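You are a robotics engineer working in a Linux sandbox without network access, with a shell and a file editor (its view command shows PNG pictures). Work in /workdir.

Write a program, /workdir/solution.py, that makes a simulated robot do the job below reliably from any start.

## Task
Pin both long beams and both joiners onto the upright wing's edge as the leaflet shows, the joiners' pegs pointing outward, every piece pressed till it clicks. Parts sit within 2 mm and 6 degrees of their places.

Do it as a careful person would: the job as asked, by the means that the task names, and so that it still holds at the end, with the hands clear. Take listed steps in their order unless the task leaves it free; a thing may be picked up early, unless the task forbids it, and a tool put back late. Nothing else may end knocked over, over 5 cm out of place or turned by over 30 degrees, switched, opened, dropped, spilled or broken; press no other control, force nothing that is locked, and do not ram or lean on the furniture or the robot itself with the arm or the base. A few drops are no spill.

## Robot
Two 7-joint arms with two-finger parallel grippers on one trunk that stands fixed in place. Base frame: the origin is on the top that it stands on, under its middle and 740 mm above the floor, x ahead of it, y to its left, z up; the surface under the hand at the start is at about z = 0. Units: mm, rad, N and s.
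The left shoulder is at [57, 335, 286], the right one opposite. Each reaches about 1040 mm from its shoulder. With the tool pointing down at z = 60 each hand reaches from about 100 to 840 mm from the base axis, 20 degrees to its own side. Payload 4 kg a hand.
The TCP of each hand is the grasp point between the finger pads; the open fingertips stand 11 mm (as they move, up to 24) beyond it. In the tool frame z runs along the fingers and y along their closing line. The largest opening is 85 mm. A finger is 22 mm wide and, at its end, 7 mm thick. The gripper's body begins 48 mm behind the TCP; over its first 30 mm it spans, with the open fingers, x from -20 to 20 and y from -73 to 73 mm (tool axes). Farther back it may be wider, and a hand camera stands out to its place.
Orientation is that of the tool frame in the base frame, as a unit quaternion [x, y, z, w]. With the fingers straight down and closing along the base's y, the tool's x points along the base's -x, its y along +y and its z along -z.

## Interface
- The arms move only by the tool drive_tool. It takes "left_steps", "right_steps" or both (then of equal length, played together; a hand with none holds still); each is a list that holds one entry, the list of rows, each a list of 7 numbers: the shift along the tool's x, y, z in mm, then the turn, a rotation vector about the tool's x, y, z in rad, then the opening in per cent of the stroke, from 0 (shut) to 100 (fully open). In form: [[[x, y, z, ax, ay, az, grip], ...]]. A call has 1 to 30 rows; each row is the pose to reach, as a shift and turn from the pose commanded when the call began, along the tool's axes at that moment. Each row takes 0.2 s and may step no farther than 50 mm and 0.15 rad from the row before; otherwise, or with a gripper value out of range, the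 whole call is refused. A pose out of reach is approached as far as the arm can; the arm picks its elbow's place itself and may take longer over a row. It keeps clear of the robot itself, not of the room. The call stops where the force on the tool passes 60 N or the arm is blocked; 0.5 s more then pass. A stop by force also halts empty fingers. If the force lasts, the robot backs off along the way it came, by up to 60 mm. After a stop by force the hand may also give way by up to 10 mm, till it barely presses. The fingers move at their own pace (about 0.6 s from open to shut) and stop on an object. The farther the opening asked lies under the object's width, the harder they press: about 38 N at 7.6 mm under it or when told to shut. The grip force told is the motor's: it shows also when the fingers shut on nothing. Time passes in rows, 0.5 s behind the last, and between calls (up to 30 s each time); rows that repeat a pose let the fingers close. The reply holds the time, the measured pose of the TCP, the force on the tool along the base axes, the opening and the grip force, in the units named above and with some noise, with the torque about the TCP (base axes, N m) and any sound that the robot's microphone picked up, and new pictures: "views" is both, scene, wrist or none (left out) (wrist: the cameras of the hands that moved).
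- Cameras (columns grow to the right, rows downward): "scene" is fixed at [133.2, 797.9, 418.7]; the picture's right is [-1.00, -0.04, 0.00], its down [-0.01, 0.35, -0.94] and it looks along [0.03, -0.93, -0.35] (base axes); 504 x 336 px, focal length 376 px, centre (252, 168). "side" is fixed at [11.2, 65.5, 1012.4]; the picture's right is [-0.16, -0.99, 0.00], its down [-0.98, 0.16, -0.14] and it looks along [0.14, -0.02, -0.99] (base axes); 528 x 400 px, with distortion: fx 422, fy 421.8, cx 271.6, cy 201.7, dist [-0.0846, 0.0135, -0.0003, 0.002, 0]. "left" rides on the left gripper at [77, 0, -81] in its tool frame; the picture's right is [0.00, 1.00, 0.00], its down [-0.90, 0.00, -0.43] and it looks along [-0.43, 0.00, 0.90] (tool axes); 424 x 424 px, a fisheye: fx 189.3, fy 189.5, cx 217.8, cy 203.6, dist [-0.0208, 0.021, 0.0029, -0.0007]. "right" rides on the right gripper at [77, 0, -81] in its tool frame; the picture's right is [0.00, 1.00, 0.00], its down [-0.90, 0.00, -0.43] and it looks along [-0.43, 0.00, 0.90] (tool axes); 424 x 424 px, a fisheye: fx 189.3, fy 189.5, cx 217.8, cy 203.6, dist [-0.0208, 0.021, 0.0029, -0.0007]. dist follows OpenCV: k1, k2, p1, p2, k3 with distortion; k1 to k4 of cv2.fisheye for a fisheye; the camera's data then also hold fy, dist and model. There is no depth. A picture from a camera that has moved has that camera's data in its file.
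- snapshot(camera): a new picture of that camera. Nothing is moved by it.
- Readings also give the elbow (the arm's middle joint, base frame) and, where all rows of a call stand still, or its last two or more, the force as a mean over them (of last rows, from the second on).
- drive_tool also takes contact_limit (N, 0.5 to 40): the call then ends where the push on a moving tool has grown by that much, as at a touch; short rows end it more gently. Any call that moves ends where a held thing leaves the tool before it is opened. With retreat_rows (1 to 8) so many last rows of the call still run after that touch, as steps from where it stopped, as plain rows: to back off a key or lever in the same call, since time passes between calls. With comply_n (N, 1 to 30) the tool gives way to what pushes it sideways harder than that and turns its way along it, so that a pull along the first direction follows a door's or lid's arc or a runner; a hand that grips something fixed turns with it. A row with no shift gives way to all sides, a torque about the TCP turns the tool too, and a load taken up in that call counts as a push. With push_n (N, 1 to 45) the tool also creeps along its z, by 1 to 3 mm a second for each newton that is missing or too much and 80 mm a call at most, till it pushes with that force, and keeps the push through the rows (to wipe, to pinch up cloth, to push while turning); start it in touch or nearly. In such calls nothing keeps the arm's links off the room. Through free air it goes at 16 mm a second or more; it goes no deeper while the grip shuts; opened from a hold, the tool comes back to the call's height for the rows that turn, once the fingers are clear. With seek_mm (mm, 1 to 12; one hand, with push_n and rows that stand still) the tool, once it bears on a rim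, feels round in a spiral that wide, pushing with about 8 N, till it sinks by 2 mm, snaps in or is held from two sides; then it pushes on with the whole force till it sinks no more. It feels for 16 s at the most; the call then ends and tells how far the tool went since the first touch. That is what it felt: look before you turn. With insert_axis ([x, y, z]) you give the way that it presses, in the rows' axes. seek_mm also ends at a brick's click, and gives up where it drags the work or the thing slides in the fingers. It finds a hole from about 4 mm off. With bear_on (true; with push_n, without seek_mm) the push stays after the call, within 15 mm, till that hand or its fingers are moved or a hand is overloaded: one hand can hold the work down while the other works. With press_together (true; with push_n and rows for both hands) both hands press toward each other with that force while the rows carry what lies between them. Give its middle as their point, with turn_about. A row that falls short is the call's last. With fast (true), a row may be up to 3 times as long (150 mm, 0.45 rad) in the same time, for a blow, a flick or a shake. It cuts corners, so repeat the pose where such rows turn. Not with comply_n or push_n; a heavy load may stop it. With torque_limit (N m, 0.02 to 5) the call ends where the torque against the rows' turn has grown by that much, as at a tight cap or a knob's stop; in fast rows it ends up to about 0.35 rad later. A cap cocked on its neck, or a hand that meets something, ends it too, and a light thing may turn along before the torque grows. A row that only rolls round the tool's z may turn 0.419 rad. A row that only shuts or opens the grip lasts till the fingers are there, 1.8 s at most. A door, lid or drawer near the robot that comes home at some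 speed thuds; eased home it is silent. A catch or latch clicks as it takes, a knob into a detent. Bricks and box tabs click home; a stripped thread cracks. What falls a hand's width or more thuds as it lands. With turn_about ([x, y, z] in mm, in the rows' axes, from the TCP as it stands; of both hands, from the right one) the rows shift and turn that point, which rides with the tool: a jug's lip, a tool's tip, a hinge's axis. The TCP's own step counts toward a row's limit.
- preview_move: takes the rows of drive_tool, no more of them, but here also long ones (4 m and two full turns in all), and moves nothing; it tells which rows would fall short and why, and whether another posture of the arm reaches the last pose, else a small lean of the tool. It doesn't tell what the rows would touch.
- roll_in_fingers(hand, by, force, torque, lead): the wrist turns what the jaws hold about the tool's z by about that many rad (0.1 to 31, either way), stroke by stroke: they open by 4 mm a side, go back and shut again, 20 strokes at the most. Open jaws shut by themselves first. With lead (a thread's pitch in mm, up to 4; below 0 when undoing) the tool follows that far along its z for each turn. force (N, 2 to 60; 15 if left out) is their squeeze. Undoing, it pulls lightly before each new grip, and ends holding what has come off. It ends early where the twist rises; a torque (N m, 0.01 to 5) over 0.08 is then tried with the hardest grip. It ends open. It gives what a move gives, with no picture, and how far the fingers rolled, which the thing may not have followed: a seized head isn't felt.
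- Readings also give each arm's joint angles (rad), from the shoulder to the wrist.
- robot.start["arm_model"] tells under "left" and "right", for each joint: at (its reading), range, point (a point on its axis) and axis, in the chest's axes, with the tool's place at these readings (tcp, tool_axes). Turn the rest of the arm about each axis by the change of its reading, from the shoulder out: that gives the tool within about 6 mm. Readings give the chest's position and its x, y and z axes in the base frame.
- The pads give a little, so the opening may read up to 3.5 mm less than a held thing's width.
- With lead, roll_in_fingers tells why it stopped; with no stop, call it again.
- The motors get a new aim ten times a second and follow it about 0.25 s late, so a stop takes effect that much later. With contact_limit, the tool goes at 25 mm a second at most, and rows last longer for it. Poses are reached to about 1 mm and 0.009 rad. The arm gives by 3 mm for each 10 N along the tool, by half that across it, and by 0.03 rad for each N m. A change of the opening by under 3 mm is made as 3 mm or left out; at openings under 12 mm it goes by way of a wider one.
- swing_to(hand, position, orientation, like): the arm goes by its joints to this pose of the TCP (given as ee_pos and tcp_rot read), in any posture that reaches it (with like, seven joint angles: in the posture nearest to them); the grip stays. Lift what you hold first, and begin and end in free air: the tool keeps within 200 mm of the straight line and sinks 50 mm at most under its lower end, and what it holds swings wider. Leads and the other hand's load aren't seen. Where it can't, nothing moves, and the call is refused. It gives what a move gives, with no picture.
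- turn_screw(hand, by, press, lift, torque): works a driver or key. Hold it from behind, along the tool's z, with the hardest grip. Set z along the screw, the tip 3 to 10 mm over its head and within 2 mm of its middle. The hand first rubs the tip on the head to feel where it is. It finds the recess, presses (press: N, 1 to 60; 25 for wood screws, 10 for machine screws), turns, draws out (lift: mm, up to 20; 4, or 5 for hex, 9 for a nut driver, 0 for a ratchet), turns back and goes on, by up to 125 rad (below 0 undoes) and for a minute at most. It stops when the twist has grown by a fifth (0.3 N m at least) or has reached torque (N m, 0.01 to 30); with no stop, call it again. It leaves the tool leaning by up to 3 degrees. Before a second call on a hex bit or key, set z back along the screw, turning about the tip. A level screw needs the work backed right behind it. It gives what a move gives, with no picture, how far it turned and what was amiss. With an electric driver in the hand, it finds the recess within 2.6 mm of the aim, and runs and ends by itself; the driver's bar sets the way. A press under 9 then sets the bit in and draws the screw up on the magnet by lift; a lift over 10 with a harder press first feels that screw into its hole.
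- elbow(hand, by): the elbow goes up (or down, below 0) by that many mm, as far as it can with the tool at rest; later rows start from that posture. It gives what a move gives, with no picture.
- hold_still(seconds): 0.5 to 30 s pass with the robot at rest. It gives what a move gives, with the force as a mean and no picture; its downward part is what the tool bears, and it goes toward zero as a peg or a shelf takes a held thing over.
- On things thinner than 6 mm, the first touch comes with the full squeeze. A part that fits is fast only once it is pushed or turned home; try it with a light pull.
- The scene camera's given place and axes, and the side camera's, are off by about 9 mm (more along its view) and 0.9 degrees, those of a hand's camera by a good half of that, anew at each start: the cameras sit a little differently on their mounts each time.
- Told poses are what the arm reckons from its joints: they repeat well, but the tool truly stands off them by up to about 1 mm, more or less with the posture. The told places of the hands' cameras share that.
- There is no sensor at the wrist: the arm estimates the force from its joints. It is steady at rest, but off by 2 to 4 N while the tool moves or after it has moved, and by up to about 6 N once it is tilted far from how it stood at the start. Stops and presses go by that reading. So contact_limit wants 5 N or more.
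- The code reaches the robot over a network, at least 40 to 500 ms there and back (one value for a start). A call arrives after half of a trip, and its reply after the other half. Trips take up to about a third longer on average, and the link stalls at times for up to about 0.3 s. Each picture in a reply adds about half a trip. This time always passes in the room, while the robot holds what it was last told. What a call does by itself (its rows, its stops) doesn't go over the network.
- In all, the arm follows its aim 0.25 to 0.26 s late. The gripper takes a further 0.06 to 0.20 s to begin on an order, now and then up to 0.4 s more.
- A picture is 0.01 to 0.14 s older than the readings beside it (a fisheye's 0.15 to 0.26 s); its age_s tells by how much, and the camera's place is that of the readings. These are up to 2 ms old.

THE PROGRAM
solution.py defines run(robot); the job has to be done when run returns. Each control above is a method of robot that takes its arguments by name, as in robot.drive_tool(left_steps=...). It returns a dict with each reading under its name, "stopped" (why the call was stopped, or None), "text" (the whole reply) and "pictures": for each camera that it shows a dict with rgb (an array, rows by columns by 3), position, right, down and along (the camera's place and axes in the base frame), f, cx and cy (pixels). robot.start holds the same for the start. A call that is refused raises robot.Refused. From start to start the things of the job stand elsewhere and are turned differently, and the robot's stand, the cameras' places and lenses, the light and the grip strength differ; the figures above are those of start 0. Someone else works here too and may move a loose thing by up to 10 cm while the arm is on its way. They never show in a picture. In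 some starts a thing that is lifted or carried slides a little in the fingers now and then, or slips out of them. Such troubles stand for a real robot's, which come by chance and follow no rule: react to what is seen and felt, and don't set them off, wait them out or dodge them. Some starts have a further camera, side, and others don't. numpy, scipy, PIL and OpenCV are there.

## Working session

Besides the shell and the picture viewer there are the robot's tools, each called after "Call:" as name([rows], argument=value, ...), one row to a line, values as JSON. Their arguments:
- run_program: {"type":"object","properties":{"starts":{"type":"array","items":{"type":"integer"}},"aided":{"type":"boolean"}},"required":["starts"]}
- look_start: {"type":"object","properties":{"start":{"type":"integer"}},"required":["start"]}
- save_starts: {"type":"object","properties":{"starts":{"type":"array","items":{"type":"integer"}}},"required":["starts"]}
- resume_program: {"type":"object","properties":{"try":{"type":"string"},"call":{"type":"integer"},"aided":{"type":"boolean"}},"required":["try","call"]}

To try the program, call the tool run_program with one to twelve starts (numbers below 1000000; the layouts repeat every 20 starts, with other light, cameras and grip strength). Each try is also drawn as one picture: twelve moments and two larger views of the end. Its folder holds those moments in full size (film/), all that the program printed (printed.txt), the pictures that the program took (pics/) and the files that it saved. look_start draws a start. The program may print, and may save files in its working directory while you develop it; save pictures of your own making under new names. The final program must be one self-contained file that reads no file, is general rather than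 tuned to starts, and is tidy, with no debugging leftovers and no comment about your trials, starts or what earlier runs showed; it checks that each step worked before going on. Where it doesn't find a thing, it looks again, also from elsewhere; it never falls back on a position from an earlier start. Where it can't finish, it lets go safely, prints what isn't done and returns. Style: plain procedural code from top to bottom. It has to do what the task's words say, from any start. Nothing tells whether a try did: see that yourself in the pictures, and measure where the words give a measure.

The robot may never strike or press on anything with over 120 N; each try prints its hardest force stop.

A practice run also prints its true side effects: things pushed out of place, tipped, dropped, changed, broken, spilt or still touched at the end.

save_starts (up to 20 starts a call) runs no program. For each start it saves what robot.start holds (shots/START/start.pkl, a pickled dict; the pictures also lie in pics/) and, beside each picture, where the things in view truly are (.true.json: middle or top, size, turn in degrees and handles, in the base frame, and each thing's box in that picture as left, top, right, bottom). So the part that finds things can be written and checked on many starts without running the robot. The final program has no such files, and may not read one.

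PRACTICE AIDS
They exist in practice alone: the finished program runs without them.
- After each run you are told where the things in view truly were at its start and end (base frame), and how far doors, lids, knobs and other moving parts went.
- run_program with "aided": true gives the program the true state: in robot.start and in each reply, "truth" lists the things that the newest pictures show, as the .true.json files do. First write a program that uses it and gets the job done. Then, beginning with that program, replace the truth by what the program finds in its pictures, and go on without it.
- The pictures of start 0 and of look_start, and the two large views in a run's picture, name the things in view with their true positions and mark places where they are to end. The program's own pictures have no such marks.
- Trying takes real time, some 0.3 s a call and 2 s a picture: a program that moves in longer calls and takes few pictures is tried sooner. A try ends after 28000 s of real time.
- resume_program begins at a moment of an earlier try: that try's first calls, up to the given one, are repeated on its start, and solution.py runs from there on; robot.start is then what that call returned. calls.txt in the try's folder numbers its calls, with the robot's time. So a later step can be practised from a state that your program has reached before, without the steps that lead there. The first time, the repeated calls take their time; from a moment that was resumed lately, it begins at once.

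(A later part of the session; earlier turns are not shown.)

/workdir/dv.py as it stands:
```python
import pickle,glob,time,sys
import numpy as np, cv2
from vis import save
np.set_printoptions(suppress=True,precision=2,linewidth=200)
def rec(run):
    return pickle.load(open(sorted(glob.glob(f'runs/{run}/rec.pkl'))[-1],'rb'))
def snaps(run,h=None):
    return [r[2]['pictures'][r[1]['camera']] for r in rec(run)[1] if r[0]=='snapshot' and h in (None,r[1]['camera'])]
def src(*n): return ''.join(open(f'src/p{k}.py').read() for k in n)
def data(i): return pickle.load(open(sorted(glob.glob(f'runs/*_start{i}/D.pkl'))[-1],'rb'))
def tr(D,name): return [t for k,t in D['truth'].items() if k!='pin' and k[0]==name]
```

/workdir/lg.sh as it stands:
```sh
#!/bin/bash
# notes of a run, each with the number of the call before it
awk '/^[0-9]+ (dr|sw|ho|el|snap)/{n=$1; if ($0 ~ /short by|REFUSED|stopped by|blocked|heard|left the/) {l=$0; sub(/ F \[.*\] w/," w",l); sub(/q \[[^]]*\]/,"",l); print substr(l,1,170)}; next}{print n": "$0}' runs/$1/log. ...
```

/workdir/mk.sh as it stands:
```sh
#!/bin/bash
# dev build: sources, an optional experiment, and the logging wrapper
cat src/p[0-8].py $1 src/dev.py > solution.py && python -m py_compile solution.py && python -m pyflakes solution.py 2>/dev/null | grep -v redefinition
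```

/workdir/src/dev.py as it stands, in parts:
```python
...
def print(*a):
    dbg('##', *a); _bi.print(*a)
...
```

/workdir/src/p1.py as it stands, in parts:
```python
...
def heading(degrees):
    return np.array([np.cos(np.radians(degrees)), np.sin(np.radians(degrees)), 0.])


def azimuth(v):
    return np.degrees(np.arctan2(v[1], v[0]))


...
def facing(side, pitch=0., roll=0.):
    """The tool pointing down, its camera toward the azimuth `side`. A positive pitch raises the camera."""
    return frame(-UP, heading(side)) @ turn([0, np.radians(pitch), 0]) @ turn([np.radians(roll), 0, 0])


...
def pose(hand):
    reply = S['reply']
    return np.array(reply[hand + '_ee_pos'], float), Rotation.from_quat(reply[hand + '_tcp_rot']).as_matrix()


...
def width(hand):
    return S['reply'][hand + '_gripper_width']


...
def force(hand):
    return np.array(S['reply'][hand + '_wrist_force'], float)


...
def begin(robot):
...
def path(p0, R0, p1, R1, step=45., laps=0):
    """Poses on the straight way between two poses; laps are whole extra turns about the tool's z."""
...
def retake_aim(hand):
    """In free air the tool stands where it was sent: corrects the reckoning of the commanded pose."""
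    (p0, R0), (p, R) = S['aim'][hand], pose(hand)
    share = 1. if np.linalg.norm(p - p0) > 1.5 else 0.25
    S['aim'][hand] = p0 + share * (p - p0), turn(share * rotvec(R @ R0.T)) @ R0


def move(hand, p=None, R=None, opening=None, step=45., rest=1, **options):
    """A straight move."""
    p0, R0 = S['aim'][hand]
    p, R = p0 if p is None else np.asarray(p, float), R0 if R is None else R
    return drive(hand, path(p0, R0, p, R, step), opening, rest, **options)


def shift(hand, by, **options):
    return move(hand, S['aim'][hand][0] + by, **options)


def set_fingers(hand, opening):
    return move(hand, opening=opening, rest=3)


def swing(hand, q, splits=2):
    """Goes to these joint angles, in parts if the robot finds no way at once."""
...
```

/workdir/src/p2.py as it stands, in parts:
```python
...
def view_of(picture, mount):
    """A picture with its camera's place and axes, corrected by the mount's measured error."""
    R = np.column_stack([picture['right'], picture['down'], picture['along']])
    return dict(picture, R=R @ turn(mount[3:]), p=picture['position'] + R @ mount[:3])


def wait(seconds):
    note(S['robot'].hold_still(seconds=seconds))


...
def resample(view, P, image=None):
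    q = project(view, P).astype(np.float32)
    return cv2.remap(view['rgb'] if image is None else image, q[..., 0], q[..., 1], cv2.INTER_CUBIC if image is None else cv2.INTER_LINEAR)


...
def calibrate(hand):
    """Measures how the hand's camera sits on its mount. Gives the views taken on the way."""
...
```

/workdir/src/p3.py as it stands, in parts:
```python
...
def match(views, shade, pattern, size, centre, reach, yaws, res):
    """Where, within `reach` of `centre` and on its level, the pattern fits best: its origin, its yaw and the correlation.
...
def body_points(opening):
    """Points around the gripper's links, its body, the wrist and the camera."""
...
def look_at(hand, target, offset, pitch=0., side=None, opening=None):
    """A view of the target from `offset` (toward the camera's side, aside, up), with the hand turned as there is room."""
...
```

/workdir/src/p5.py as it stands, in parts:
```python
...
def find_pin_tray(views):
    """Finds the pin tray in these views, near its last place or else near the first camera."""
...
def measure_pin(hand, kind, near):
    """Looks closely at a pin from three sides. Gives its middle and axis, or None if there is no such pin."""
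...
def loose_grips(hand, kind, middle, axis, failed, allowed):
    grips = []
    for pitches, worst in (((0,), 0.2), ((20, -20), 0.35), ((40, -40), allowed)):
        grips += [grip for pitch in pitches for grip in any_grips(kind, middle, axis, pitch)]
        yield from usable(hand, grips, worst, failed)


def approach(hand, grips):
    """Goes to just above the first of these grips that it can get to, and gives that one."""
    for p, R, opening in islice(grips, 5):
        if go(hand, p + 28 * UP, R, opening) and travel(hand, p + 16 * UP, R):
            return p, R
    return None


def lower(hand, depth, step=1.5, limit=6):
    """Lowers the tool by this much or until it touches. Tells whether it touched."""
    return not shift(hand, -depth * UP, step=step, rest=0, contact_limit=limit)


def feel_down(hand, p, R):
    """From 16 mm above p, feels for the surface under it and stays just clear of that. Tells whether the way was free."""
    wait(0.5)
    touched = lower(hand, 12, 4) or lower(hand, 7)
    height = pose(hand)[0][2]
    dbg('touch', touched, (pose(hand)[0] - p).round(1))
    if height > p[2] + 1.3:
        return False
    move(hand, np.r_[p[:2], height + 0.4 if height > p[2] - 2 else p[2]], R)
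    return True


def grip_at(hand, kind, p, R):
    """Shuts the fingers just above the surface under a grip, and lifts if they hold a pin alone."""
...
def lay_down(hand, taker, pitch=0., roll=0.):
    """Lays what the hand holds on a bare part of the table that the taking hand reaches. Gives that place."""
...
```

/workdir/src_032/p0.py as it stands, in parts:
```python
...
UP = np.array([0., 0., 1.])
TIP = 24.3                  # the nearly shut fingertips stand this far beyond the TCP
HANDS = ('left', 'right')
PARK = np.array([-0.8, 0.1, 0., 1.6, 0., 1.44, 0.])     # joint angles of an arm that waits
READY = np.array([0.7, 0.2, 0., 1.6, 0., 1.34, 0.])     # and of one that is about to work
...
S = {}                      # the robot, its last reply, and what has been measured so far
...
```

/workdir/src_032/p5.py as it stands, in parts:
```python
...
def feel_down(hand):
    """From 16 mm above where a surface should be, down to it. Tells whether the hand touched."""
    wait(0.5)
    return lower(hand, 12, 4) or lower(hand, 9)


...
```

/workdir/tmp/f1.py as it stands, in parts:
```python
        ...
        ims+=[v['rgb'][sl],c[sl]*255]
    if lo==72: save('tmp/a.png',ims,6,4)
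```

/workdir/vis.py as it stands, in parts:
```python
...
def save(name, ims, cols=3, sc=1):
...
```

```bash
cd /workdir && ./lg.sh 033_start9 | awk '/set_beam \(0/{f=1} f' | grep -vE "pin (short|long)|grip risk|touch|held|tray|meet|both|pushed|down" | cut -c1-170 | head -70
```

```text
463: CK ===== set_beam (0,4) 463
466: rough [ 315.8 -308.2 20. ] -90 0.64
472: beam [ 316.1 -308.5 20. ] -90 0.82 [(B[317,-310,16],-90,0)]
479: width 7.6
493: edge [-0.3 0. 0. ] [249.6 -54.4 102. ] -89.6 0.67 0.68 0.68
493: in hand [ 24.2 0. -17.8] 0.36
506 drL 971 2 [250,-18.7,127.7] w 7.2 q heard: snap
509: CK ===== set_joiner (17,0,1) 509
512: rough [ 238.1 -342.8 8. ] -90 0.85
527: joiner [ 252.4 -343.6 20. ] -95 0.92 [(J[252,-349,16],-93,0)]
534: width 7.6
542: edge [-0.2 -0.3 0. ] [249.4 -54.7 110. ] -89.6 0.56 0.55 0.55
555 drL 1046 2 [250.3,-122.6,127.5] w 7.6 q heard: snap
558: CK ===== set_pin ('short',3) 558
581: odd width 0
583: width 4
612: width 6.5
612: reseat -0.13
633: in hand [0.3 1.1] 0.83 [9.2 1.5] 0 0.97 4.9
644: edge [ 0. -0.2 0. ] [249.4 -54.9 110. ] -89.6 0.57 0.56 0.56
657 drL 1239 2 [249.7,-12.8,136.1] w 4.9 q heard: snap
660: CK ===== set_pin ('short',14) 660
685: width 5.9
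692: laid [150. 165. 1.]
709: width 6.5
709: reseat -0.13
731: in hand [-0.1 1.1] 0.85 [9.5 0.5] 0 0.97 4.9
742: edge [0. 0. 0.] [249.4 -54.9 110. ] -89.6 0.54 0.53 0.53
756 drL 1430 2 [249.5,-100.1,136.1] w 4.9 q heard: snap
759: CK ===== set_beam (3,10) 759
762: rough [ 289.4 -312.9 20. ] -93 0.6
768: beam [ 290. -313.5 20. ] -93.2 0.79 [(B[290,-315,16],-94,0)]
775: width 7.6
789: edge [0.1 0.6 0. ] [249.5 -54.3 110. ] -89.6 0.59 0.59 0.59
789: in hand [ 0.6 -0.1 -17.8] 0.19
813 drL 1520 2 [250,-66.3,135.2] w 7.6 q heard: snap
816: CK ===== set_joiner (0,1,-1) 816
819: rough [ 273. -287.9 20. ] -50 0.75
825: joiner [ 273.1 -286.9 20. ] -48 0.7 []
833: width 16
836: rough [ 273.7 -287.5 13. ] -50 0.75
842: joiner [ 273.1 -287.4 20. ] -48 0.7 []
850: width 16
853: rough [ 275. -288.9 20. ] -50 0.75
859: joiner [ 273.1 -287.2 20. ] -48 0.69 []
867: width 16
870: rough [ 273.4 -288.5 13. ] -50 0.75
876: joiner [ 272.9 -287.2 20. ] -48 0.68 []
884: width 16
895: rough [ 279.1 -296.3 13. ] -250 0.73
902: joiner [ 279.5 -295.2 8. ] -232.8 0.74 [(J[277,-291,8],126,90)]
908: width 16
911: rough [ 233.6 -133.5 8. ] -270 0.52
919: joiner [ 231.8 -138.3 8. ] -266.2 0.55 []
924: rough [237.9 51.9 20. ] -190 0.51
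934: joiner [239.9 44.8 13. ] -181.6 0.38 []
937: rough [279. 48.2 20. ] 90 0.43
940: rough [211.8 221.6 20. ] -100 0.33
943: rough [229.3 55.1 20. ] -70 0.38
946: rough [287.5 237.6 20. ] 0 0.21
950: rough [250.1 215. 8. ] -110 0.23
950: ## Stopped,since no joiner is to be found. Not done: the left joiner.
```

```bash
cd /workdir && ./lg.sh 033_start18 | cut -c1-150 | awk '/set_pin ..long.,17/{f=1} f' | head -60
```

```text
282: CK ===== set_pin ('long',17) 282
290: tray (array([229.32015061,155.17568435,19. ]),(-96.6)) 0.8732815
299: pin long [180. 95.5 7.2] [-0.72 0.69 -0.07] 0.98 [([180,97,8],48,93)]
299: grip risk 0.00 side -97 pitch 0 open 0 [182.4 116.4 29.7]
301: sweep 1.07 [182.4 116.4 29.7] [-0.5 -4. 0. ]
304: touch False [ 0.8 0.9 -1.3]
310: tray (array([229.52015061,154.87568435,19. ]),(-96.6)) 0.85123485
321: pin long [179.3 95.5 7.1] [-0.73 0.68 -0.06] 0.98 [([179,96,8],50,93)]
321: grip risk 3.38 side -133 pitch 20 open 30 [178. 94. 36.]
326: touch False [ 0. 0.3 -2.1]
328: odd width 0
330: width 4.1
333: tray (array([228.82015061,155.17568435,19. ]),(-96.6)) 0.86465675
342: pin long [177. 95.3 7.1] [-0.7 0.7 -0.09] 0.97 [([177,95,8],48,93)]
342: grip risk 0.00 side -22 pitch 0 open 0 [152.8 104.9 33.7]
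345: sweep 1.10 [152.8 104.9 33.7] [ 7.4 -2.9 0. ]
348: touch False [ 0. 0.4 -1.6]
354: tray (array([229.32015061,154.87568435,19. ]),(-96.6)) 0.894142
363: pin long [180.9 93.4 7.7] [-0.68 0.73 -0.09] 0.98 [([180,94,8],46,93)]
363: grip risk 2.56 side -137 pitch 40 open 28 [189.8 100.3 31.1]
369: touch False [-0. 0.2 -1.5]
371: odd width 0
373: width 4.1
376: tray (array([228.32015061,162.07568435,19. ]),(-96.1)) 0.8766481
385: pin long [169.2 99.2 8. ] [ 0.03 1. -0.06] 0.94 [([170,100,8],176,93)]
385: grip risk 0.00 side 54 pitch 0 open 0 [154.6 79. 33.7]
388: sweep 0.52 [154.6 79. 33.7] [10.6 14.5 0. ]
391: touch True [-0.4 -0.1 -1.5]
397: tray (array([229.12015061,162.07568435,19. ]),(-96.3)) 0.8732374
406: pin long [191.3 104. 8.1] [ 0.14 -0.99 0.09] 0.98 [([191,105,8],-170,93)]
406: grip risk 2.75 side 58 pitch 0 open 26 [192.6 104.3 29.7]
411: touch False [ 0.1 0.3 -1.6]
413: odd width 10.1
415: width 14.4
418: tray (array([248.77718859,146.50297381,19. ]),(-122.8)) 0.8585659
427: pin long [203.3 120. 8.7] [ 0.54 0.84 -0.09] -0.07 []
449 drR 835 11 [186,250.9,154.6] w 11.3 right hand out of reach,approached as far as the arm can: row 10 (row 10: the arm would meet the other arm; sh
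451 drR 838 2 [186.3,250.6,154.7] w 11.3 q right hand out of reach,approached as far as the arm can: row 1 (row 1: the arm would meet the other arm; s
453 drR 840 2 [185.7,252.2,154.5] w 11.3 q right hand out of reach,approached as far as the arm can: row 1 (row 1: the arm would meet the other arm; s
454 swing_to REFUSED it found no way there; nothing moved
455 drR 841 3 [185.9,252.1,154.6] w 11.3 q right hand out of reach,approached as far as the arm can: row 1 (row 1: the arm would meet the other arm; s
457 drR 843 3 [185.9,252.1,154.6] w 11.3 q right hand out of reach,approached as far as the arm can: row 1 (row 1: the arm would meet the other arm; s
459 drR 845 3 [185.9,252.1,154.6] w 11.3 q right hand out of reach,approached as far as the arm can: row 1 (row 1: the arm would meet the other arm; s
461 drR 846 4 [185.9,252.1,154.6] w 11.3 q right hand out of reach,approached as far as the arm can: row 1 (row 1: the arm would meet the other arm; s
463 drR 848 4 [185.9,252.1,154.6] w 11.3 q right hand out of reach,approached as far as the arm can: row 1 (row 1: the arm would meet the other arm; s
465 drR 850 4 [185.9,252.1,154.6] w 11.3 q right hand out of reach,approached as far as the arm can: row 1 (row 1: the arm would meet the other arm; s
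481: reseat -0.62
488: tray (array([248.77718859,146.50297381,19. ]),(-122.6)) 0.8795832
513 drR 932 7 [189.7,272.5,155.7] w 11.3 right hand out of reach,approached as far as the arm can: row 6 (row 6: the arm would meet the other arm; sho
515 drR 935 2 [189.8,272.5,155.4] w 11.3 q right hand out of reach,approached as far as the arm can: row 1 (row 1: the arm would meet the other arm; s
517 drR 937 2 [189.8,272.5,155.4] w 11.3 q right hand out of reach,approached as far as the arm can: row 1 (row 1: the arm would meet the other arm; s
519 drR 939 2 [189.7,272.5,156.2] w 11.3 q right hand out of reach,approached as far as the arm can: row 1 (row 1: the arm would meet the other arm; s
521 drR 940 2 [188.6,272.9,158.6] w 11.3 q right hand out of reach,approached as far as the arm can: row 1 (row 1: the arm would meet the other arm; s
522 swing_to REFUSED it found no way there; nothing moved
523 drR 942 2 [188.8,272.9,158.4] w 11.3 q right hand out of reach,approached as far as the arm can: row 1 (row 1: the arm would meet the other arm; s
524 swing_to REFUSED it found no way there; nothing moved
534: reseat -0.05
543: ## Stopped,since no long pin is to be found. Not done: the long pin in the last hole,the short pin left of the notch,the short pin right of the n
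```

```bash
cd /workdir && grep -nE "^(40[7-9]|41[0-8]) " runs/033_start18/log.txt | cut -c1-200; cat > tmp/z.py <<'E'
import sys; sys.path.insert(0,'.')
from dv import *
# zoomed top views: run x y z half n1 n2 ...
exec(src(0,1,2,3,4))
run=sys.argv[1]; x,y,z,h=map(float,sys.argv[2:6]); r=rec(run)[1]; ims=[]
for n in map(int,sys.argv[6:]):
    while r[n-1][0]!='snapshot': n-=1
    v=view_of(r[n-1][2]['pictures'][r[n-1][1]['camera']],np.zeros(6))
    a=np.linspace(h,-h,400); P=np.stack(np.broadcast_arrays(x+a[:,None],y+a[None],z),-1)
    im=resample(v,P); cv2.putText(im,str(n),(5,20),0,0.7,(255,0,0),2); ims.append(im)
save('tmp/a.png',ims,3)
E
python tmp/z.py 033_start18 195 110 8 50 296 318 360 382 403 424
```

```text
487:407 drR 777 5 [192.9, 104.0, 57.6] F [0.0, -0.9, -0.5] w 25.9 q   
488:408 drR 778 2 [192.4, 103.8, 45.7] F [0.9, -1.8, 1.7] w 25.9 q   
489:409 hoR 780 0 [192.5, 104.0, 45.9] F [1.1, -2.0, 1.5] w 25.9 q [1.0, 0.7, -0.4, 1.8, 0.4, 0.7, -0.6]  
490:410 drR 781 3 [192.5, 103.9, 33.1] F [-0.4, -0.8, 1.7] w 25.9 q  {'contact_limit': 6} 
491:411 drR 782 5 [192.7, 104.6, 28.1] F [0.0, -1.6, 4.0] w 25.9 q  {'contact_limit': 6} 
493:412 drR 784 2 [192.7, 104.5, 28.1] F [0.1, -1.5, 1.7] w 25.9 q   
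494:413 drR 785 4 [192.8, 104.9, 28.6] F [0.2, -1.1, 2.9] w 10.1 q   
496:414 drR 787 4 [192.7, 104.5, 28.4] F [0.0, -1.4, 1.1] w 14.4 q   
497:415 drR 789 6 [192.5, 104.4, 61.7] F [-0.4, -1.2, 0.5] w 14.4 q   
499:416 drR 790 2 [190.8, 99.6, 94.0] F [-0.2, -0.8, 0.4] w 11.3 q   
500:417 hoR 792 0 [190.7, 99.6, 93.7] F [-0.4, -0.6, 0.5] w 11.3 q [1.0, 0.6, -0.4, 1.8, 0.4, 0.8, -0.6]  
501:418 snap right
```

View /workdir/tmp/a.png

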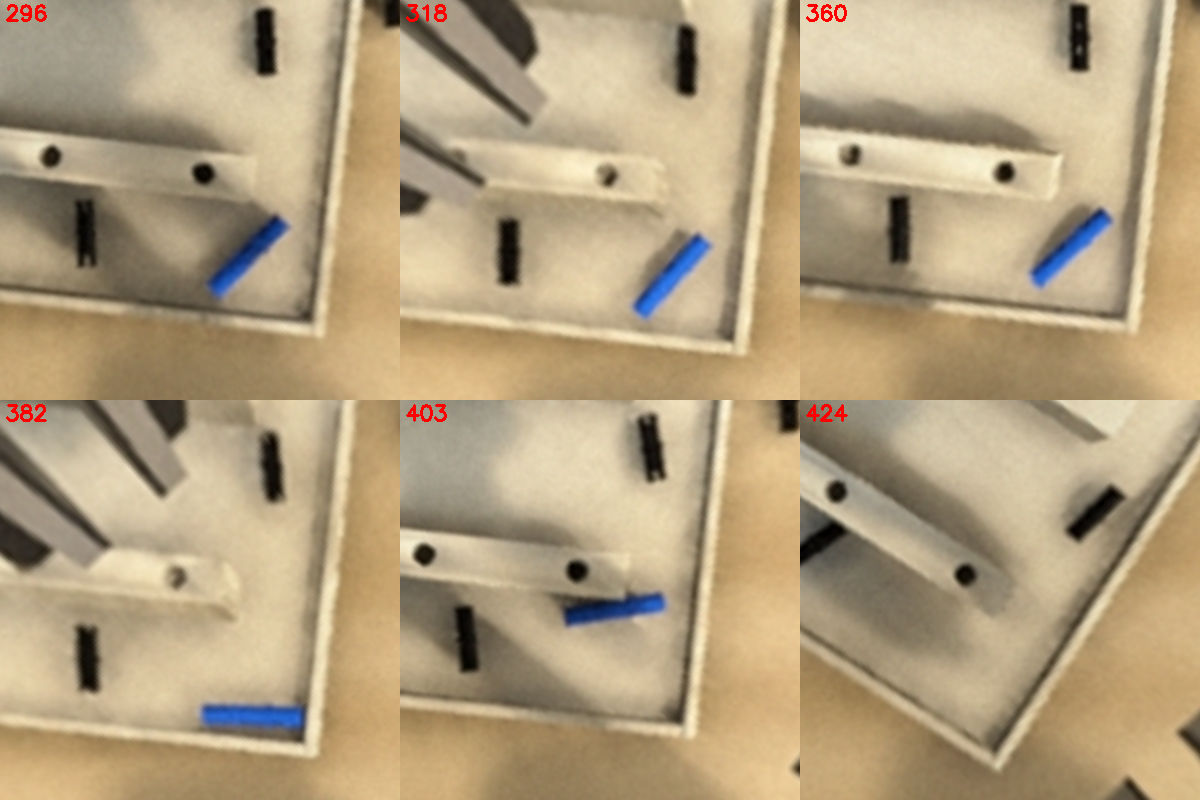

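```bash
cd /workdir && cat > tmp/gs.py <<'E'
import sys,re,glob,numpy as np
# one line per grip or sweep attempt that was not plain sailing
N=lambda s:[float(x) for x in re.findall(r'-?\d+\.?\d*(?:e-?\d+)?',s.replace('float64',''))]
for f in sorted(g for a in sys.argv[1:] for g in glob.glob(f'runs/{a}*/log.txt')):
    print(f.split('/')[1]); tray=None; cur=None; n=0; last=None; ok=0
    def flush():
        global cur,ok
        if cur:
            if 'risk 0.0' in cur and 'odd' not in cur and 'sweep' not in cur and re.search(r'=> [56]\.',cur) and 'blocked' not in cur: ok+=1
            else: print('  ',cur)
        cur=None
    for l in open(f):
        m=re.match(r'(\d+) (dr|sw|ho|snap)',l)
        if m: n=int(m[1]); continue
        if l.startswith('tray ('):
            v=N(l); t=(np.array(v[:2]),v[3])
            if tray and (np.linalg.norm(t[0]-tray[0])>2.5 or abs((t[1]-tray[1]+90)%180-90)>2): flush(); print('      tray moved',(t[0]-tray[0]).round(),round(t[1]-tray[1]))
            tray=t
        elif l.startswith('pin '):
            flush(); v=N(l); c,s=np.cos(np.radians(tray[1])),np.sin(np.radians(tray[1])); d=np.array(v[:2])-tray[0]
            if v[6]>0.72: cur='%d %s (%.0f,%.0f,%.1f) %.0f° z%.1f'%(n,l.split()[1][0],d@[c,s],d@[-s,c],v[2],(np.degrees(np.arctan2(v[4],v[3]))-tray[1])%180,v[5]); base=cur
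        elif cur and l.startswith('grip risk'):
            v=N(l); cur=base+' risk %.2f side %.0f p%.0f o%.0f z%.0f'%(v[0],(v[1]-tray[1])%180,v[2],v[3],v[-1]-24.7)
        elif cur and l.startswith('sweep'): cur+=' '+l.split('[')[0]+'%.0fmm'%np.linalg.norm(N(l)[4:6])
        elif cur and l.startswith('touch'): cur+=' t%.1f'%N(l)[-1]
        elif cur and l.startswith('odd'): cur+=' odd %.1f'%N(l)[0]
        elif cur and l.startswith('width'): cur+=' => %.1f'%N(l)[0]; flush()
    flush(); print('   plain:',ok)
E
python tmp/gs.py 033
```

```text
033_start13
   80 l (-76,5,9.5) 157° z0.3 risk 0.41 side 157 p20 o8 z7 t-0.2 => 5.9
   687 l (53,-49,9.1) 103° z-0.3 risk 0.15 side 93 p20 o15 z7 t-0.3 => 6.4
   1155 l (8,169,2.0) 149° z0.1 risk 0.01 side 150 p0 o11 z0 t-0.2 => 3.9
   1291 s (-74,24,7.6) 167° z0.0 risk 0.34 side 177 p-20 o14 z7 t-0.6 => 6.4
   1391 s (-64,-35,8.3) 42° z-0.1 risk 0.29 side 52 p20 o14 z7 t-0.4 => 6.4
   1654 s (-30,-42,7.2) 125° z0.1 risk 0.34 side 90 p0 o20 z5 t-0.5 => 6.4
   plain: 38
033_start15
   80 l (-24,-50,7.3) 4° z-0.0 risk 0.12 side 90 p0 o31 z5 t-1.1 => 24.1
   188 l (52,-12,8.2) 7° z0.1 risk 0.14 side 90 p0 o31 z5 t-1.4 => 24.1
   505 s (-71,45,7.8) 47° z-0.1 risk 0.80 side 47 p-40 o8 z6 t-0.4 => 5.9
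   607 s (67,28,7.3) 141° z0.1 risk 0.49 side 11 p0 o22 z5 t4.0 => 22.1
   625 s (68,28,8.7) 141° z0.2 risk 0.00 side 135 p0 o0 z9 sweep 1.88 6mm t-0.7
   647 s (66,28,7.9) 141° z0.1 risk 3.40 side 11 p20 o22 z7 t-0.6 odd 10.6 => 14.5
   668 s (73,29,7.3) 13° z0.0 risk 0.00 side 120 p0 o0 z9 sweep 1.18 20mm t-0.8
   688 s (71,36,7.8) 10° z0.0 risk 1.66 side 180 p20 o14 z7 t-0.5 => 6.3
   775 s (-65,5,7.9) 40° z0.1 risk 0.12 side 41 p20 o11 z7 t-0.4 => 6.3
   814 s (51,44,7.7) 118° z-0.1 risk 0.27 side 90 p0 o18 z5 t-0.6 => 6.3
   1001 s (71,-16,7.3) 56° z-0.1 risk 0.00 side 105 p0 o0 z5 sweep 1.03 6mm t-0.9
   1022 s (70,-18,7.3) 36° z-0.1 risk 0.55 side 26 p20 o14 z7 t-0.5 => 5.9
   plain: 12
033_start18
   79 l (-49,-45,7.6) 131° z0.1 risk 0.60 side 90 p0 o26 z5 t-1.7 => 6.5
   189 l (4,-14,9.2) 4° z-0.0 risk 0.18 side 90 p0 o31 z5 t-2.0 => 24.0
   299 l (65,-42,7.2) 53° z-0.1 risk 0.00 side 180 p0 o0 z5 sweep 1.07 4mm t-1.3
   321 l (65,-43,7.1) 54° z-0.1 risk 3.38 side 144 p20 o30 z11 t-2.1 odd 0.0 => 4.1
   342 l (65,-45,7.1) 52° z-0.1 risk 0.00 side 75 p0 o0 z9 sweep 1.10 8mm t-1.6
   363 l (67,-41,7.7) 50° z-0.1 risk 2.56 side 140 p40 o28 z6 t-1.5 odd 0.0 => 4.1
      tray moved [-1.  7.] 0
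   385 l (69,-52,8.0) 4° z-0.1 risk 0.00 side 150 p0 o0 z9 sweep 0.52 18mm t-1.5
   406 l (62,-31,8.1) 14° z0.1 risk 2.75 side 154 p0 o26 z5 t-1.6 odd 10.1 => 14.4
      tray moved [ 20. -16.] -26
   plain: 2
033_start19
   219 l (58,6,8.0) 125° z0.1 risk 0.10 side 115 p0 o15 z5 t-1.2 => 6.0
   666 s (-71,-65,3.2) 179° z-0.1 risk 0.14 side 90 p0 o23 z0 t-1.6 => 16.0
   768 s (127,-32,4.7) 90° z0.0
   782 s (127,-30,3.7) 91° z0.0
   794 s (67,-14,7.9) 170° z-0.0 risk 0.00 side 150 p0 o0 z9 sweep 1.27 8mm t-1.6
   814 s (63,-13,7.9) 170° z-0.2 risk 0.45 side 80 p-20 o22 z7 t-1.6 => 16.0
   plain: 9
033_start3
   79 l (-24,-47,8.6) 159° z-0.1 risk 0.26 side 90 p0 o31 z5 t-1.5 => 23.7
   192 l (73,-22,7.6) 103° z-0.1 risk 0.00 side 120 p0 o0 z9 sweep 1.03 12mm t-1.2
   214 l (73,-22,7.1) 103° z-0.1 risk 2.77 side 13 p40 o28 z6 t-0.9 => 23.9
   333 s (59,4,7.5) 137° z0.1 risk 0.21 side 127 p0 o11 z5 t-0.6 => 6.0
   435 s (-48,-63,3.4) 167° z0.1 risk 0.94 side 90 p0 o23 z0 t-0.7 => 16.1
   721 s (72,-48,7.4) 89° z-0.1 risk 0.00 side 90 p0 o0 z9 sweep 0.82 12mm t-2.8
   741 s (71,-40,7.4) 90° z-0.4 risk 1.75 side 170 p20 o20 z7 t-0.6 => 16.1
   plain: 7
033_start4
   79 l (-31,-39,8.0) 133° z-0.1 risk 1.36 side 90 p0 o26 z5 t-0.9 => 6.4
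   186 l (58,51,8.9) 8° z-0.1 risk 0.41 side 90 p0 o28 z5 t-1.1 => 24.0
   304 s (-15,3,7.3) 36° z0.2 risk 0.26 side 106 p0 o23 z5 t-1.0 => 16.1
   406 s (-5,43,7.2) 11° z-0.2 risk 0.16 side 90 p0 o23 z5 t-1.0 => 16.1
   600 s (72,-20,7.7) 155° z-0.0 risk 0.00 side 120 p0 o0 z9 sweep 1.36 12mm t-1.1
   629 s (64,1,7.0) 26° z-0.1 risk 0.17 side 25 p0 o8 z5 t-0.5 => 5.9
   730 s (0,67,2.9) 136° z-0.2 risk 0.96 side 90 p0 o21 z0 t-0.6 => 6.4
   plain: 6
033_start7
   80 l (-50,46,7.9) 166° z0.1 risk 0.18 side 90 p0 o31 z5 t-1.2 => 23.9
   183 l (-2,41,7.6) 117° z0.1 risk 0.99 side 90 p0 o22 z5 t-0.7 => 6.5
   358 s (-46,11,8.3) 44° z0.2 risk 0.56 side 90 p0 o21 z5 t-0.8 => 6.5
   411 s (-88,-68,0.6) 120° z0.0 risk 0.95 side 60 p-20 o23 z2 t-0.8 odd 0.0 => 4.0
   431 s (-95,-76,2.6) 59° z0.2
   440 s (-96,-76,2.5) 59° z0.1 risk 14.18 side 79 p-20 o16 z2 t-0.5 => 5.9
   585 s (-90,70,2.1) 53° z-0.1 risk 0.17 side 143 p20 o22 z2 t-0.8 => 16.1
   plain: 7
033_start9
   171 l (-94,-67,2.4) 135° z-0.1 risk 0.11 side 45 p0 o30 z0 t-0.8 => 23.6
   280 s (-61,3,7.9) 132° z0.2 risk 0.17 side 122 p0 o11 z5 t-0.2 => 5.9
   381 s (-84,64,4.9) 174° z-0.3 risk 0.33 side 90 p0 o23 z0 t-0.5 => 16.0
   574 s (-39,-48,8.2) 49° z0.1 risk 0.63 side 90 p0 o21 z5 t-0.1 odd 0.0 => 4.0
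   677 s (92,-25,3.6) 128° z0.2 risk 0.92 side 0 p0 o22 z0 t-0.5 => 5.9
   plain: 6
```

```bash
cd /workdir && cat > ex18.py <<'E'


def setup_from_truth(robot):
    import sys; sys.path.insert(0, '/workdir')
    begin(robot)
    T = list(robot.start['truth'])
    for hand in HANDS: move(hand, np.r_[pose(hand)[0][:2], 400])
    g = lambda n: [t for t in T if t['name'] == n][0]
    w = g('upright wing'); S['place']['wing'] = (np.array([*w['centre'][:2], 102.]) - 4.5 * heading(w['yaw']), w['yaw'])
    w = g('wing leaflet'); S['place']['leaflet'] = (np.array([*w['centre'][:2], 8.]) - 96 * heading(w['yaw'] + 90), w['yaw'])
    swing('left', PARK); swing('right', READY + [0, 0, 0, 0, 0, 0, -1.5]); calibrate('right')


def run(robot):
    setup_from_truth(robot)
    w = S['place']['wing']
    find_pin_tray([look_at('right', w[0] * [1, 1, 0] + [20, 240, 0], (0, 0, 230))])
    for kind, near in (('short', [349, 197, 3]), ('long', [253, 227, 8])):
        near = np.array(near, float)
        if kind == 'long':
            m, ax = measure_pin('right', kind, near)
            grip = approach('right', loose_grips('right', kind, m, ax, [], 1)); S['loose'] = []
            grip_at('right', kind, *grip); near = lay_down('right', 'right')
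        for roll, pitch, h in ((0, 0, 4.4), (0, 0, 4.0), (0, 0, 3.6), (0, 0, 3.2), (12, 0, 4.4), (12, 0, 4.0), (12, 0, 3.6)):
            m, ax = measure_pin('right', kind, near); near = m; S['loose'] = []
            side = azimuth(ax)
            if np.cos(np.radians(side - azimuth(pose('right')[1][:, 0]))) < 0: side += 180
            R = facing(side)
            p = m * [1, 1, 0] + (TIP + 0.4) * UP
            approach('right', iter([(p, R, 12.)]))
            wait(0.5); lower('right', 12, 4); lower('right', 9); wait(0.5)
            z0 = pose('right')[0][2]; f = force('right')
            R = facing(side, pitch, roll)
            # h: the height of the higher pad's lower edge once the pin is held
            p = m * [1, 1, 0] + (z0 - TIP + h - 3.1 * abs(R[2, 1])) * UP - R @ [0, 0, TIP]
            move('right', p + 4 * UP, R); retake_aim('right'); move('right', p, R, rest=3)
            dz = pose('right')[0][2] - p[2]
            set_fingers('right', 0); w1 = width('right'); dz2 = pose('right')[0][2] - p[2]
            shift('right', 6 * UP); w2 = width('right')
            shift('right', -6 * UP); set_fingers('right', 12); shift('right', 30 * UP); retake_aim('right')
            print(kind, 'roll', roll, 'h', h, 'z0 %.1f dz %.1f %.1f' % (z0 - TIP, dz, dz2), 'w', w1, w2)
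E
python - <<'E'
from tmp.ed import *
sub('src/p5.py',"lower(hand, 12, 4) or lower(hand, 7)","lower(hand, 12, 4) or lower(hand, 9)")
sub('src/p5.py',"height + 0.4 if height > p[2] - 2 else p[2]]","max(height + 0.4, p[2] - 2)]")
E
./mk.sh ex18.py; ./lg.sh 033_start13 | grep -vE "grip risk|touch|held|tray|pushed|collar" | cut -c1-110 | sed -n 8,60p
```

```text
125: laid [390. 195. 1.]
134: pin long [391.3 194.1 2.1] [0.55 0.83 0.07] 0.98 [([391,194,3],-36,93)]
148: width 5.9
155: laid [390. 195. 1.]
164: pin long [391. 194.4 2.6] [0.54 0.84 0.07] 0.98 [([391,194,3],-35,93)]
178: width 6.4
185: laid [390. 195. 1.]
194: pin long [390.8 193.4 2.6] [0.53 0.84 0.06] 0.98 [([391,193,3],-39,93)]
208: width 6.4
215: laid [390. 195. 1.]
224: pin long [391.3 195. 2.5] [0.54 0.84 0.06] 0.98 [([391,195,3],-36,93)]
238: width 6.4
245: laid [390. 195. 1.]
254: pin long [393.6 195.8 1.9] [0.56 0.82 0.07] 0.99 [([393,196,3],-35,93)]
268: width 6.4
275: laid [390. 195. 1.]
284: pin long [390.5 194.7 2.6] [0.57 0.82 0.07] 0.98 [([390,195,3],-35,93)]
298: width 6.4
305: laid [390. 195. 1.]
314: pin long [390.9 195.6 2.3] [0.57 0.82 0.07] 0.98 [([391,195,3],-36,93)]
328: width 5.9
335: laid [390. 195. 1.]
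344: pin long [390. 194.6 3.2] [0.57 0.82 0.06] 0.98 [([390,194,3],-36,93)]
358: width 6.4
365: laid [390. 195. 1.]
377: pin long [390. 195.7 2.5] [0.56 0.82 0.08] 0.99 [([390,196,3],-35,93)]
391: width 6.4
398: laid [435. 165. 1.]
407: pin long [437.6 163.5 2.7] [0.6 0.8 0.07] 0.98 [([438,163,3],-36,93)]
421: width 6.4
428: laid [435. 165. 1.]
437: pin long [435.8 165. 2.5] [0.61 0.79 0.07] 0.99 [([436,165,3],-37,93)]
451: width 6.4
458: laid [435. 165. 1.]
467: pin long [435.5 164.7 2.4] [0.62 0.78 0.06] 0.99 [([435,164,3],-37,93)]
481: width 6.4
488: laid [435. 165. 1.]
497: pin long [434.7 165.1 2.5] [0.62 0.78 0.06] 0.98 [([435,165,3],-40,93)]
515: width 6.4
522: laid [435. 165. 1.]
533: pin long [435.5 163.3 2.8] [0.64 0.76 0.08] 0.99 [([436,163,3],-39,93)]
547: width 6.4
554: laid [435. 165. 1.]
563: pin long [435.6 164.5 2.8] [0.65 0.76 0.07] 0.98 [([436,164,3],-40,93)]
577: width 6.4
584: laid [435. 165. 1.]
593: pin long [436.2 164.5 2.8] [0.65 0.76 0.07] 0.99 [([436,164,3],-40,93)]
607: width 6.4
614: laid [435. 165. 1.]
623: pin long [432.7 165.9 2.4] [0.63 0.77 0.07] 0.98 [([433,166,3],-43,93)]
637: width 6.4
644: laid [435. 165. 1.]
654: pin long [435.4 164.9 2.7] [0.64 0.77 0.05] 0.98 [([435,165,3],-43,93)]
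```

Call:
run_program(starts=[15], aided=true)

```text
start 15: the program ran to its end; ended at 527 s after 364 calls; force stops 0; side effects: none; picture: runs/034_start15/film.png
truly, at the start (base frame, mm): long pin middle [253.0, 227.0, 8.0], turned -3.0 degrees; long pin middle [221.0, 306.0, 8.0], turned 1.0 degrees; short pin middle [349.0, 197.0, 3.0], turned -141.0 degrees; short pin middle [321.0, 343.0, 8.0], turned 20.0 degrees; short pin middle [306.0, 221.0, 8.0], turned -89.0 degrees; long beam middle [276.0, -210.0, 16.0], turned -90.0 degrees; long beam middle [316.0, -210.0, 16.0], turned -90.0 degrees; wing leaflet middle [538.0, -50.0, 133.0], turned -93.0 degrees; upright wing middle [250.0, 40.0, 58.0], turned -90.0 degrees; slotted holder middle [250.0, 40.0, 19.0], turned -90.0 degrees; beam tray middle [280.0, -210.0, 7.0], turned -90.0 degrees; pin tray middle [269.0, 277.0, 10.0], turned -95.0 degrees
truly, at the end (base frame, mm): long pin middle [157.0, 141.0, 3.0], turned -26.0 degrees; long pin middle [221.0, 306.0, 8.0], turned 2.0 degrees; short pin middle [377.0, 219.0, 3.0], turned 5.0 degrees; short pin middle [321.0, 343.0, 8.0], turned 18.0 degrees; short pin middle [306.0, 221.0, 8.0], turned -88.0 degrees; short pin middle [290.0, 207.0, 8.0], turned 141.0 degrees; long beam middle [276.0, -210.0, 16.0], turned -90.0 degrees; long beam middle [316.0, -210.0, 16.0], turned -90.0 degrees; upright wing middle [250.0, 40.0, 58.0], turned -90.0 degrees; slotted holder middle [250.0, 40.0, 19.0], turned -90.0 degrees; pin tray middle [269.0, 277.0, 10.0], turned -95.0 degrees; beam tray middle [280.0, -210.0, 7.0], turned -90.0 degrees
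short roll 0 h 4.4 z0 0.1 dz 0.1 0.9 w 0.0 0.0
short roll 0 h 4.0 z0 0.3 dz -0.2 0.8 w 0.0 0.0
short roll 0 h 3.6 z0 0.0 dz -0.1 -0.1 w 5.9 5.9
short roll 0 h 3.2 z0 0.1 dz -0.4 2.0 w 0.0 0.0
short roll 12 h 4.4 z0 0.1 dz 0.3 0.8 w 0.0 0.0
short roll 12 h 4.0 z0 0.3 dz -0.3 2.2 w 0.0 0.0
short roll 12 h 3.6 z0 0.1 dz -0.1 -0.0 w 0.0 0.0
long roll 0 h 4.4 z0 0.0 dz -0.2 1.2 w 0.0 0.0
long roll 0 h 4.0 z0 0.1 dz -0.3 1.4 w 0.0 0.0
long roll 0 h 3.6 z0 0.1 dz 0.4 1.7 w 0.0 0.0
long roll 0 h 3.2 z0 0.1 dz 0.2 2.2 w 0.0 0.0
long roll 12 h 4.4 z0 0.1 dz 0.5 1.3 w 0.0 0.0
long roll 12 h 4.0 z0 0.0 dz -0.1 1.9 w 0.0 0.0
long roll 12 h 3.6 z0 0.4 dz -0.5 -0.4 w 0.0 0.0
```

```bash
cd /workdir && python tmp/z.py 033_start9 275 -292 10 20 822 825 899 902 && cp tmp/a.png tmp/b.png && python tmp/z.py 033_start9 252 -347 18 20 524 527 && python - <<'E'
import cv2,numpy as np
a,b=cv2.imread('/workdir/tmp/a.png'),cv2.imread('/workdir/tmp/b.png')
b[400:,400:1200]=a; cv2.imwrite('/workdir/tmp/a.png',cv2.resize(b,None,fx=.75,fy=.75))
E
cat > tmp/meet.py <<'E'
import sys,glob; sys.path.insert(0,'.')
from dv import *
exec(src(0,1,2,3))
bad=[];good=[]
for f in sorted(glob.glob('runs/03[123]_start*')):
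    st,r=rec(f[5:])
    for n,x in enumerate(r):
        if x[0]=='drive_tool' and isinstance(x[2],dict):
            h='left' if 'left_steps' in x[1] else 'right'; d=x[2]
            p=np.array(d[h+'_ee_pos']); R=Rotation.from_quat(d[h+'_tcp_rot']).as_matrix()
            P=p+body_points(12)@R.T
            g=np.hypot(P[:,0]-57,abs(P[:,1])-335); i=g.argmin()
            e=(round(g[i]),f[5:],n+1,h,p.round(),P[i].round())
            if 'would meet' in d['text'] and 'row 1:' not in d['text']: bad.append(e+(d['text'].split('would meet')[1][:22],))
            elif 'would meet' not in d['text']: good.append(e)
for e in bad: print('BAD',*e)
for e in sorted(good,key=lambda e:e[0])[:40:3]: print(*e)
E
python tmp/meet.py
```

```text
BAD 87 031_start1 253 right [174. 250. 145.] [121. 277. 485.]  the other arm; short 
BAD 76 032_start7 622 right [184. 296.  51.] [127. 304. 282.]  the robot's body; sho
BAD 86 033_start15 325 right [175. 253. 156.] [122. 278. 496.]  the other arm; short 
BAD 81 033_start18 449 right [186. 251. 155.] [138. 337. 261.]  the other arm; short 
BAD 87 033_start18 513 right [190. 272. 156.] [141. 358. 262.]  the other arm; short 
BAD 86 033_start9 885 left [ 186. -269.  137.] [ 140. -357.  243.]  the other arm; short 
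67 031_start4 1049 right [239. 258. 110.] [121. 355. 420.]
68 031_start4 1050 right [240. 258.  60.] [122. 355. 369.]
68 031_start4 1055 right [240. 259.  33.] [122. 355. 342.]
68 032_start7 631 right [211. 278.  52.] [124. 326. 157.]
68 033_start19 318 right [95. 64. 44.] [123. 316. 278.]
69 032_start4 774 right [151. 250.  62.] [103. 284. 402.]
69 033_start18 545 right [ 177. -272.  360.] [ 123. -355.  466.]
70 032_start8 133 right [177.  27.  43.] [ 58. 265. 263.]
70 033_start18 541 right [ 177. -272.  224.] [ 124. -355.  331.]
71 031_start1 286 right [ 219. -380.  175.] [ 128. -342.  239.]
71 032_start8 631 right [178. 294.  41.] [127. 322. 271.]
71 032_start8 635 right [178. 294.  24.] [127. 321. 254.]
71 033_start18 525 right [179. 272. 226.] [125. 354. 290.]
71 033_start7 414 right [154. 361.  43.] [128. 340.  69.]
```

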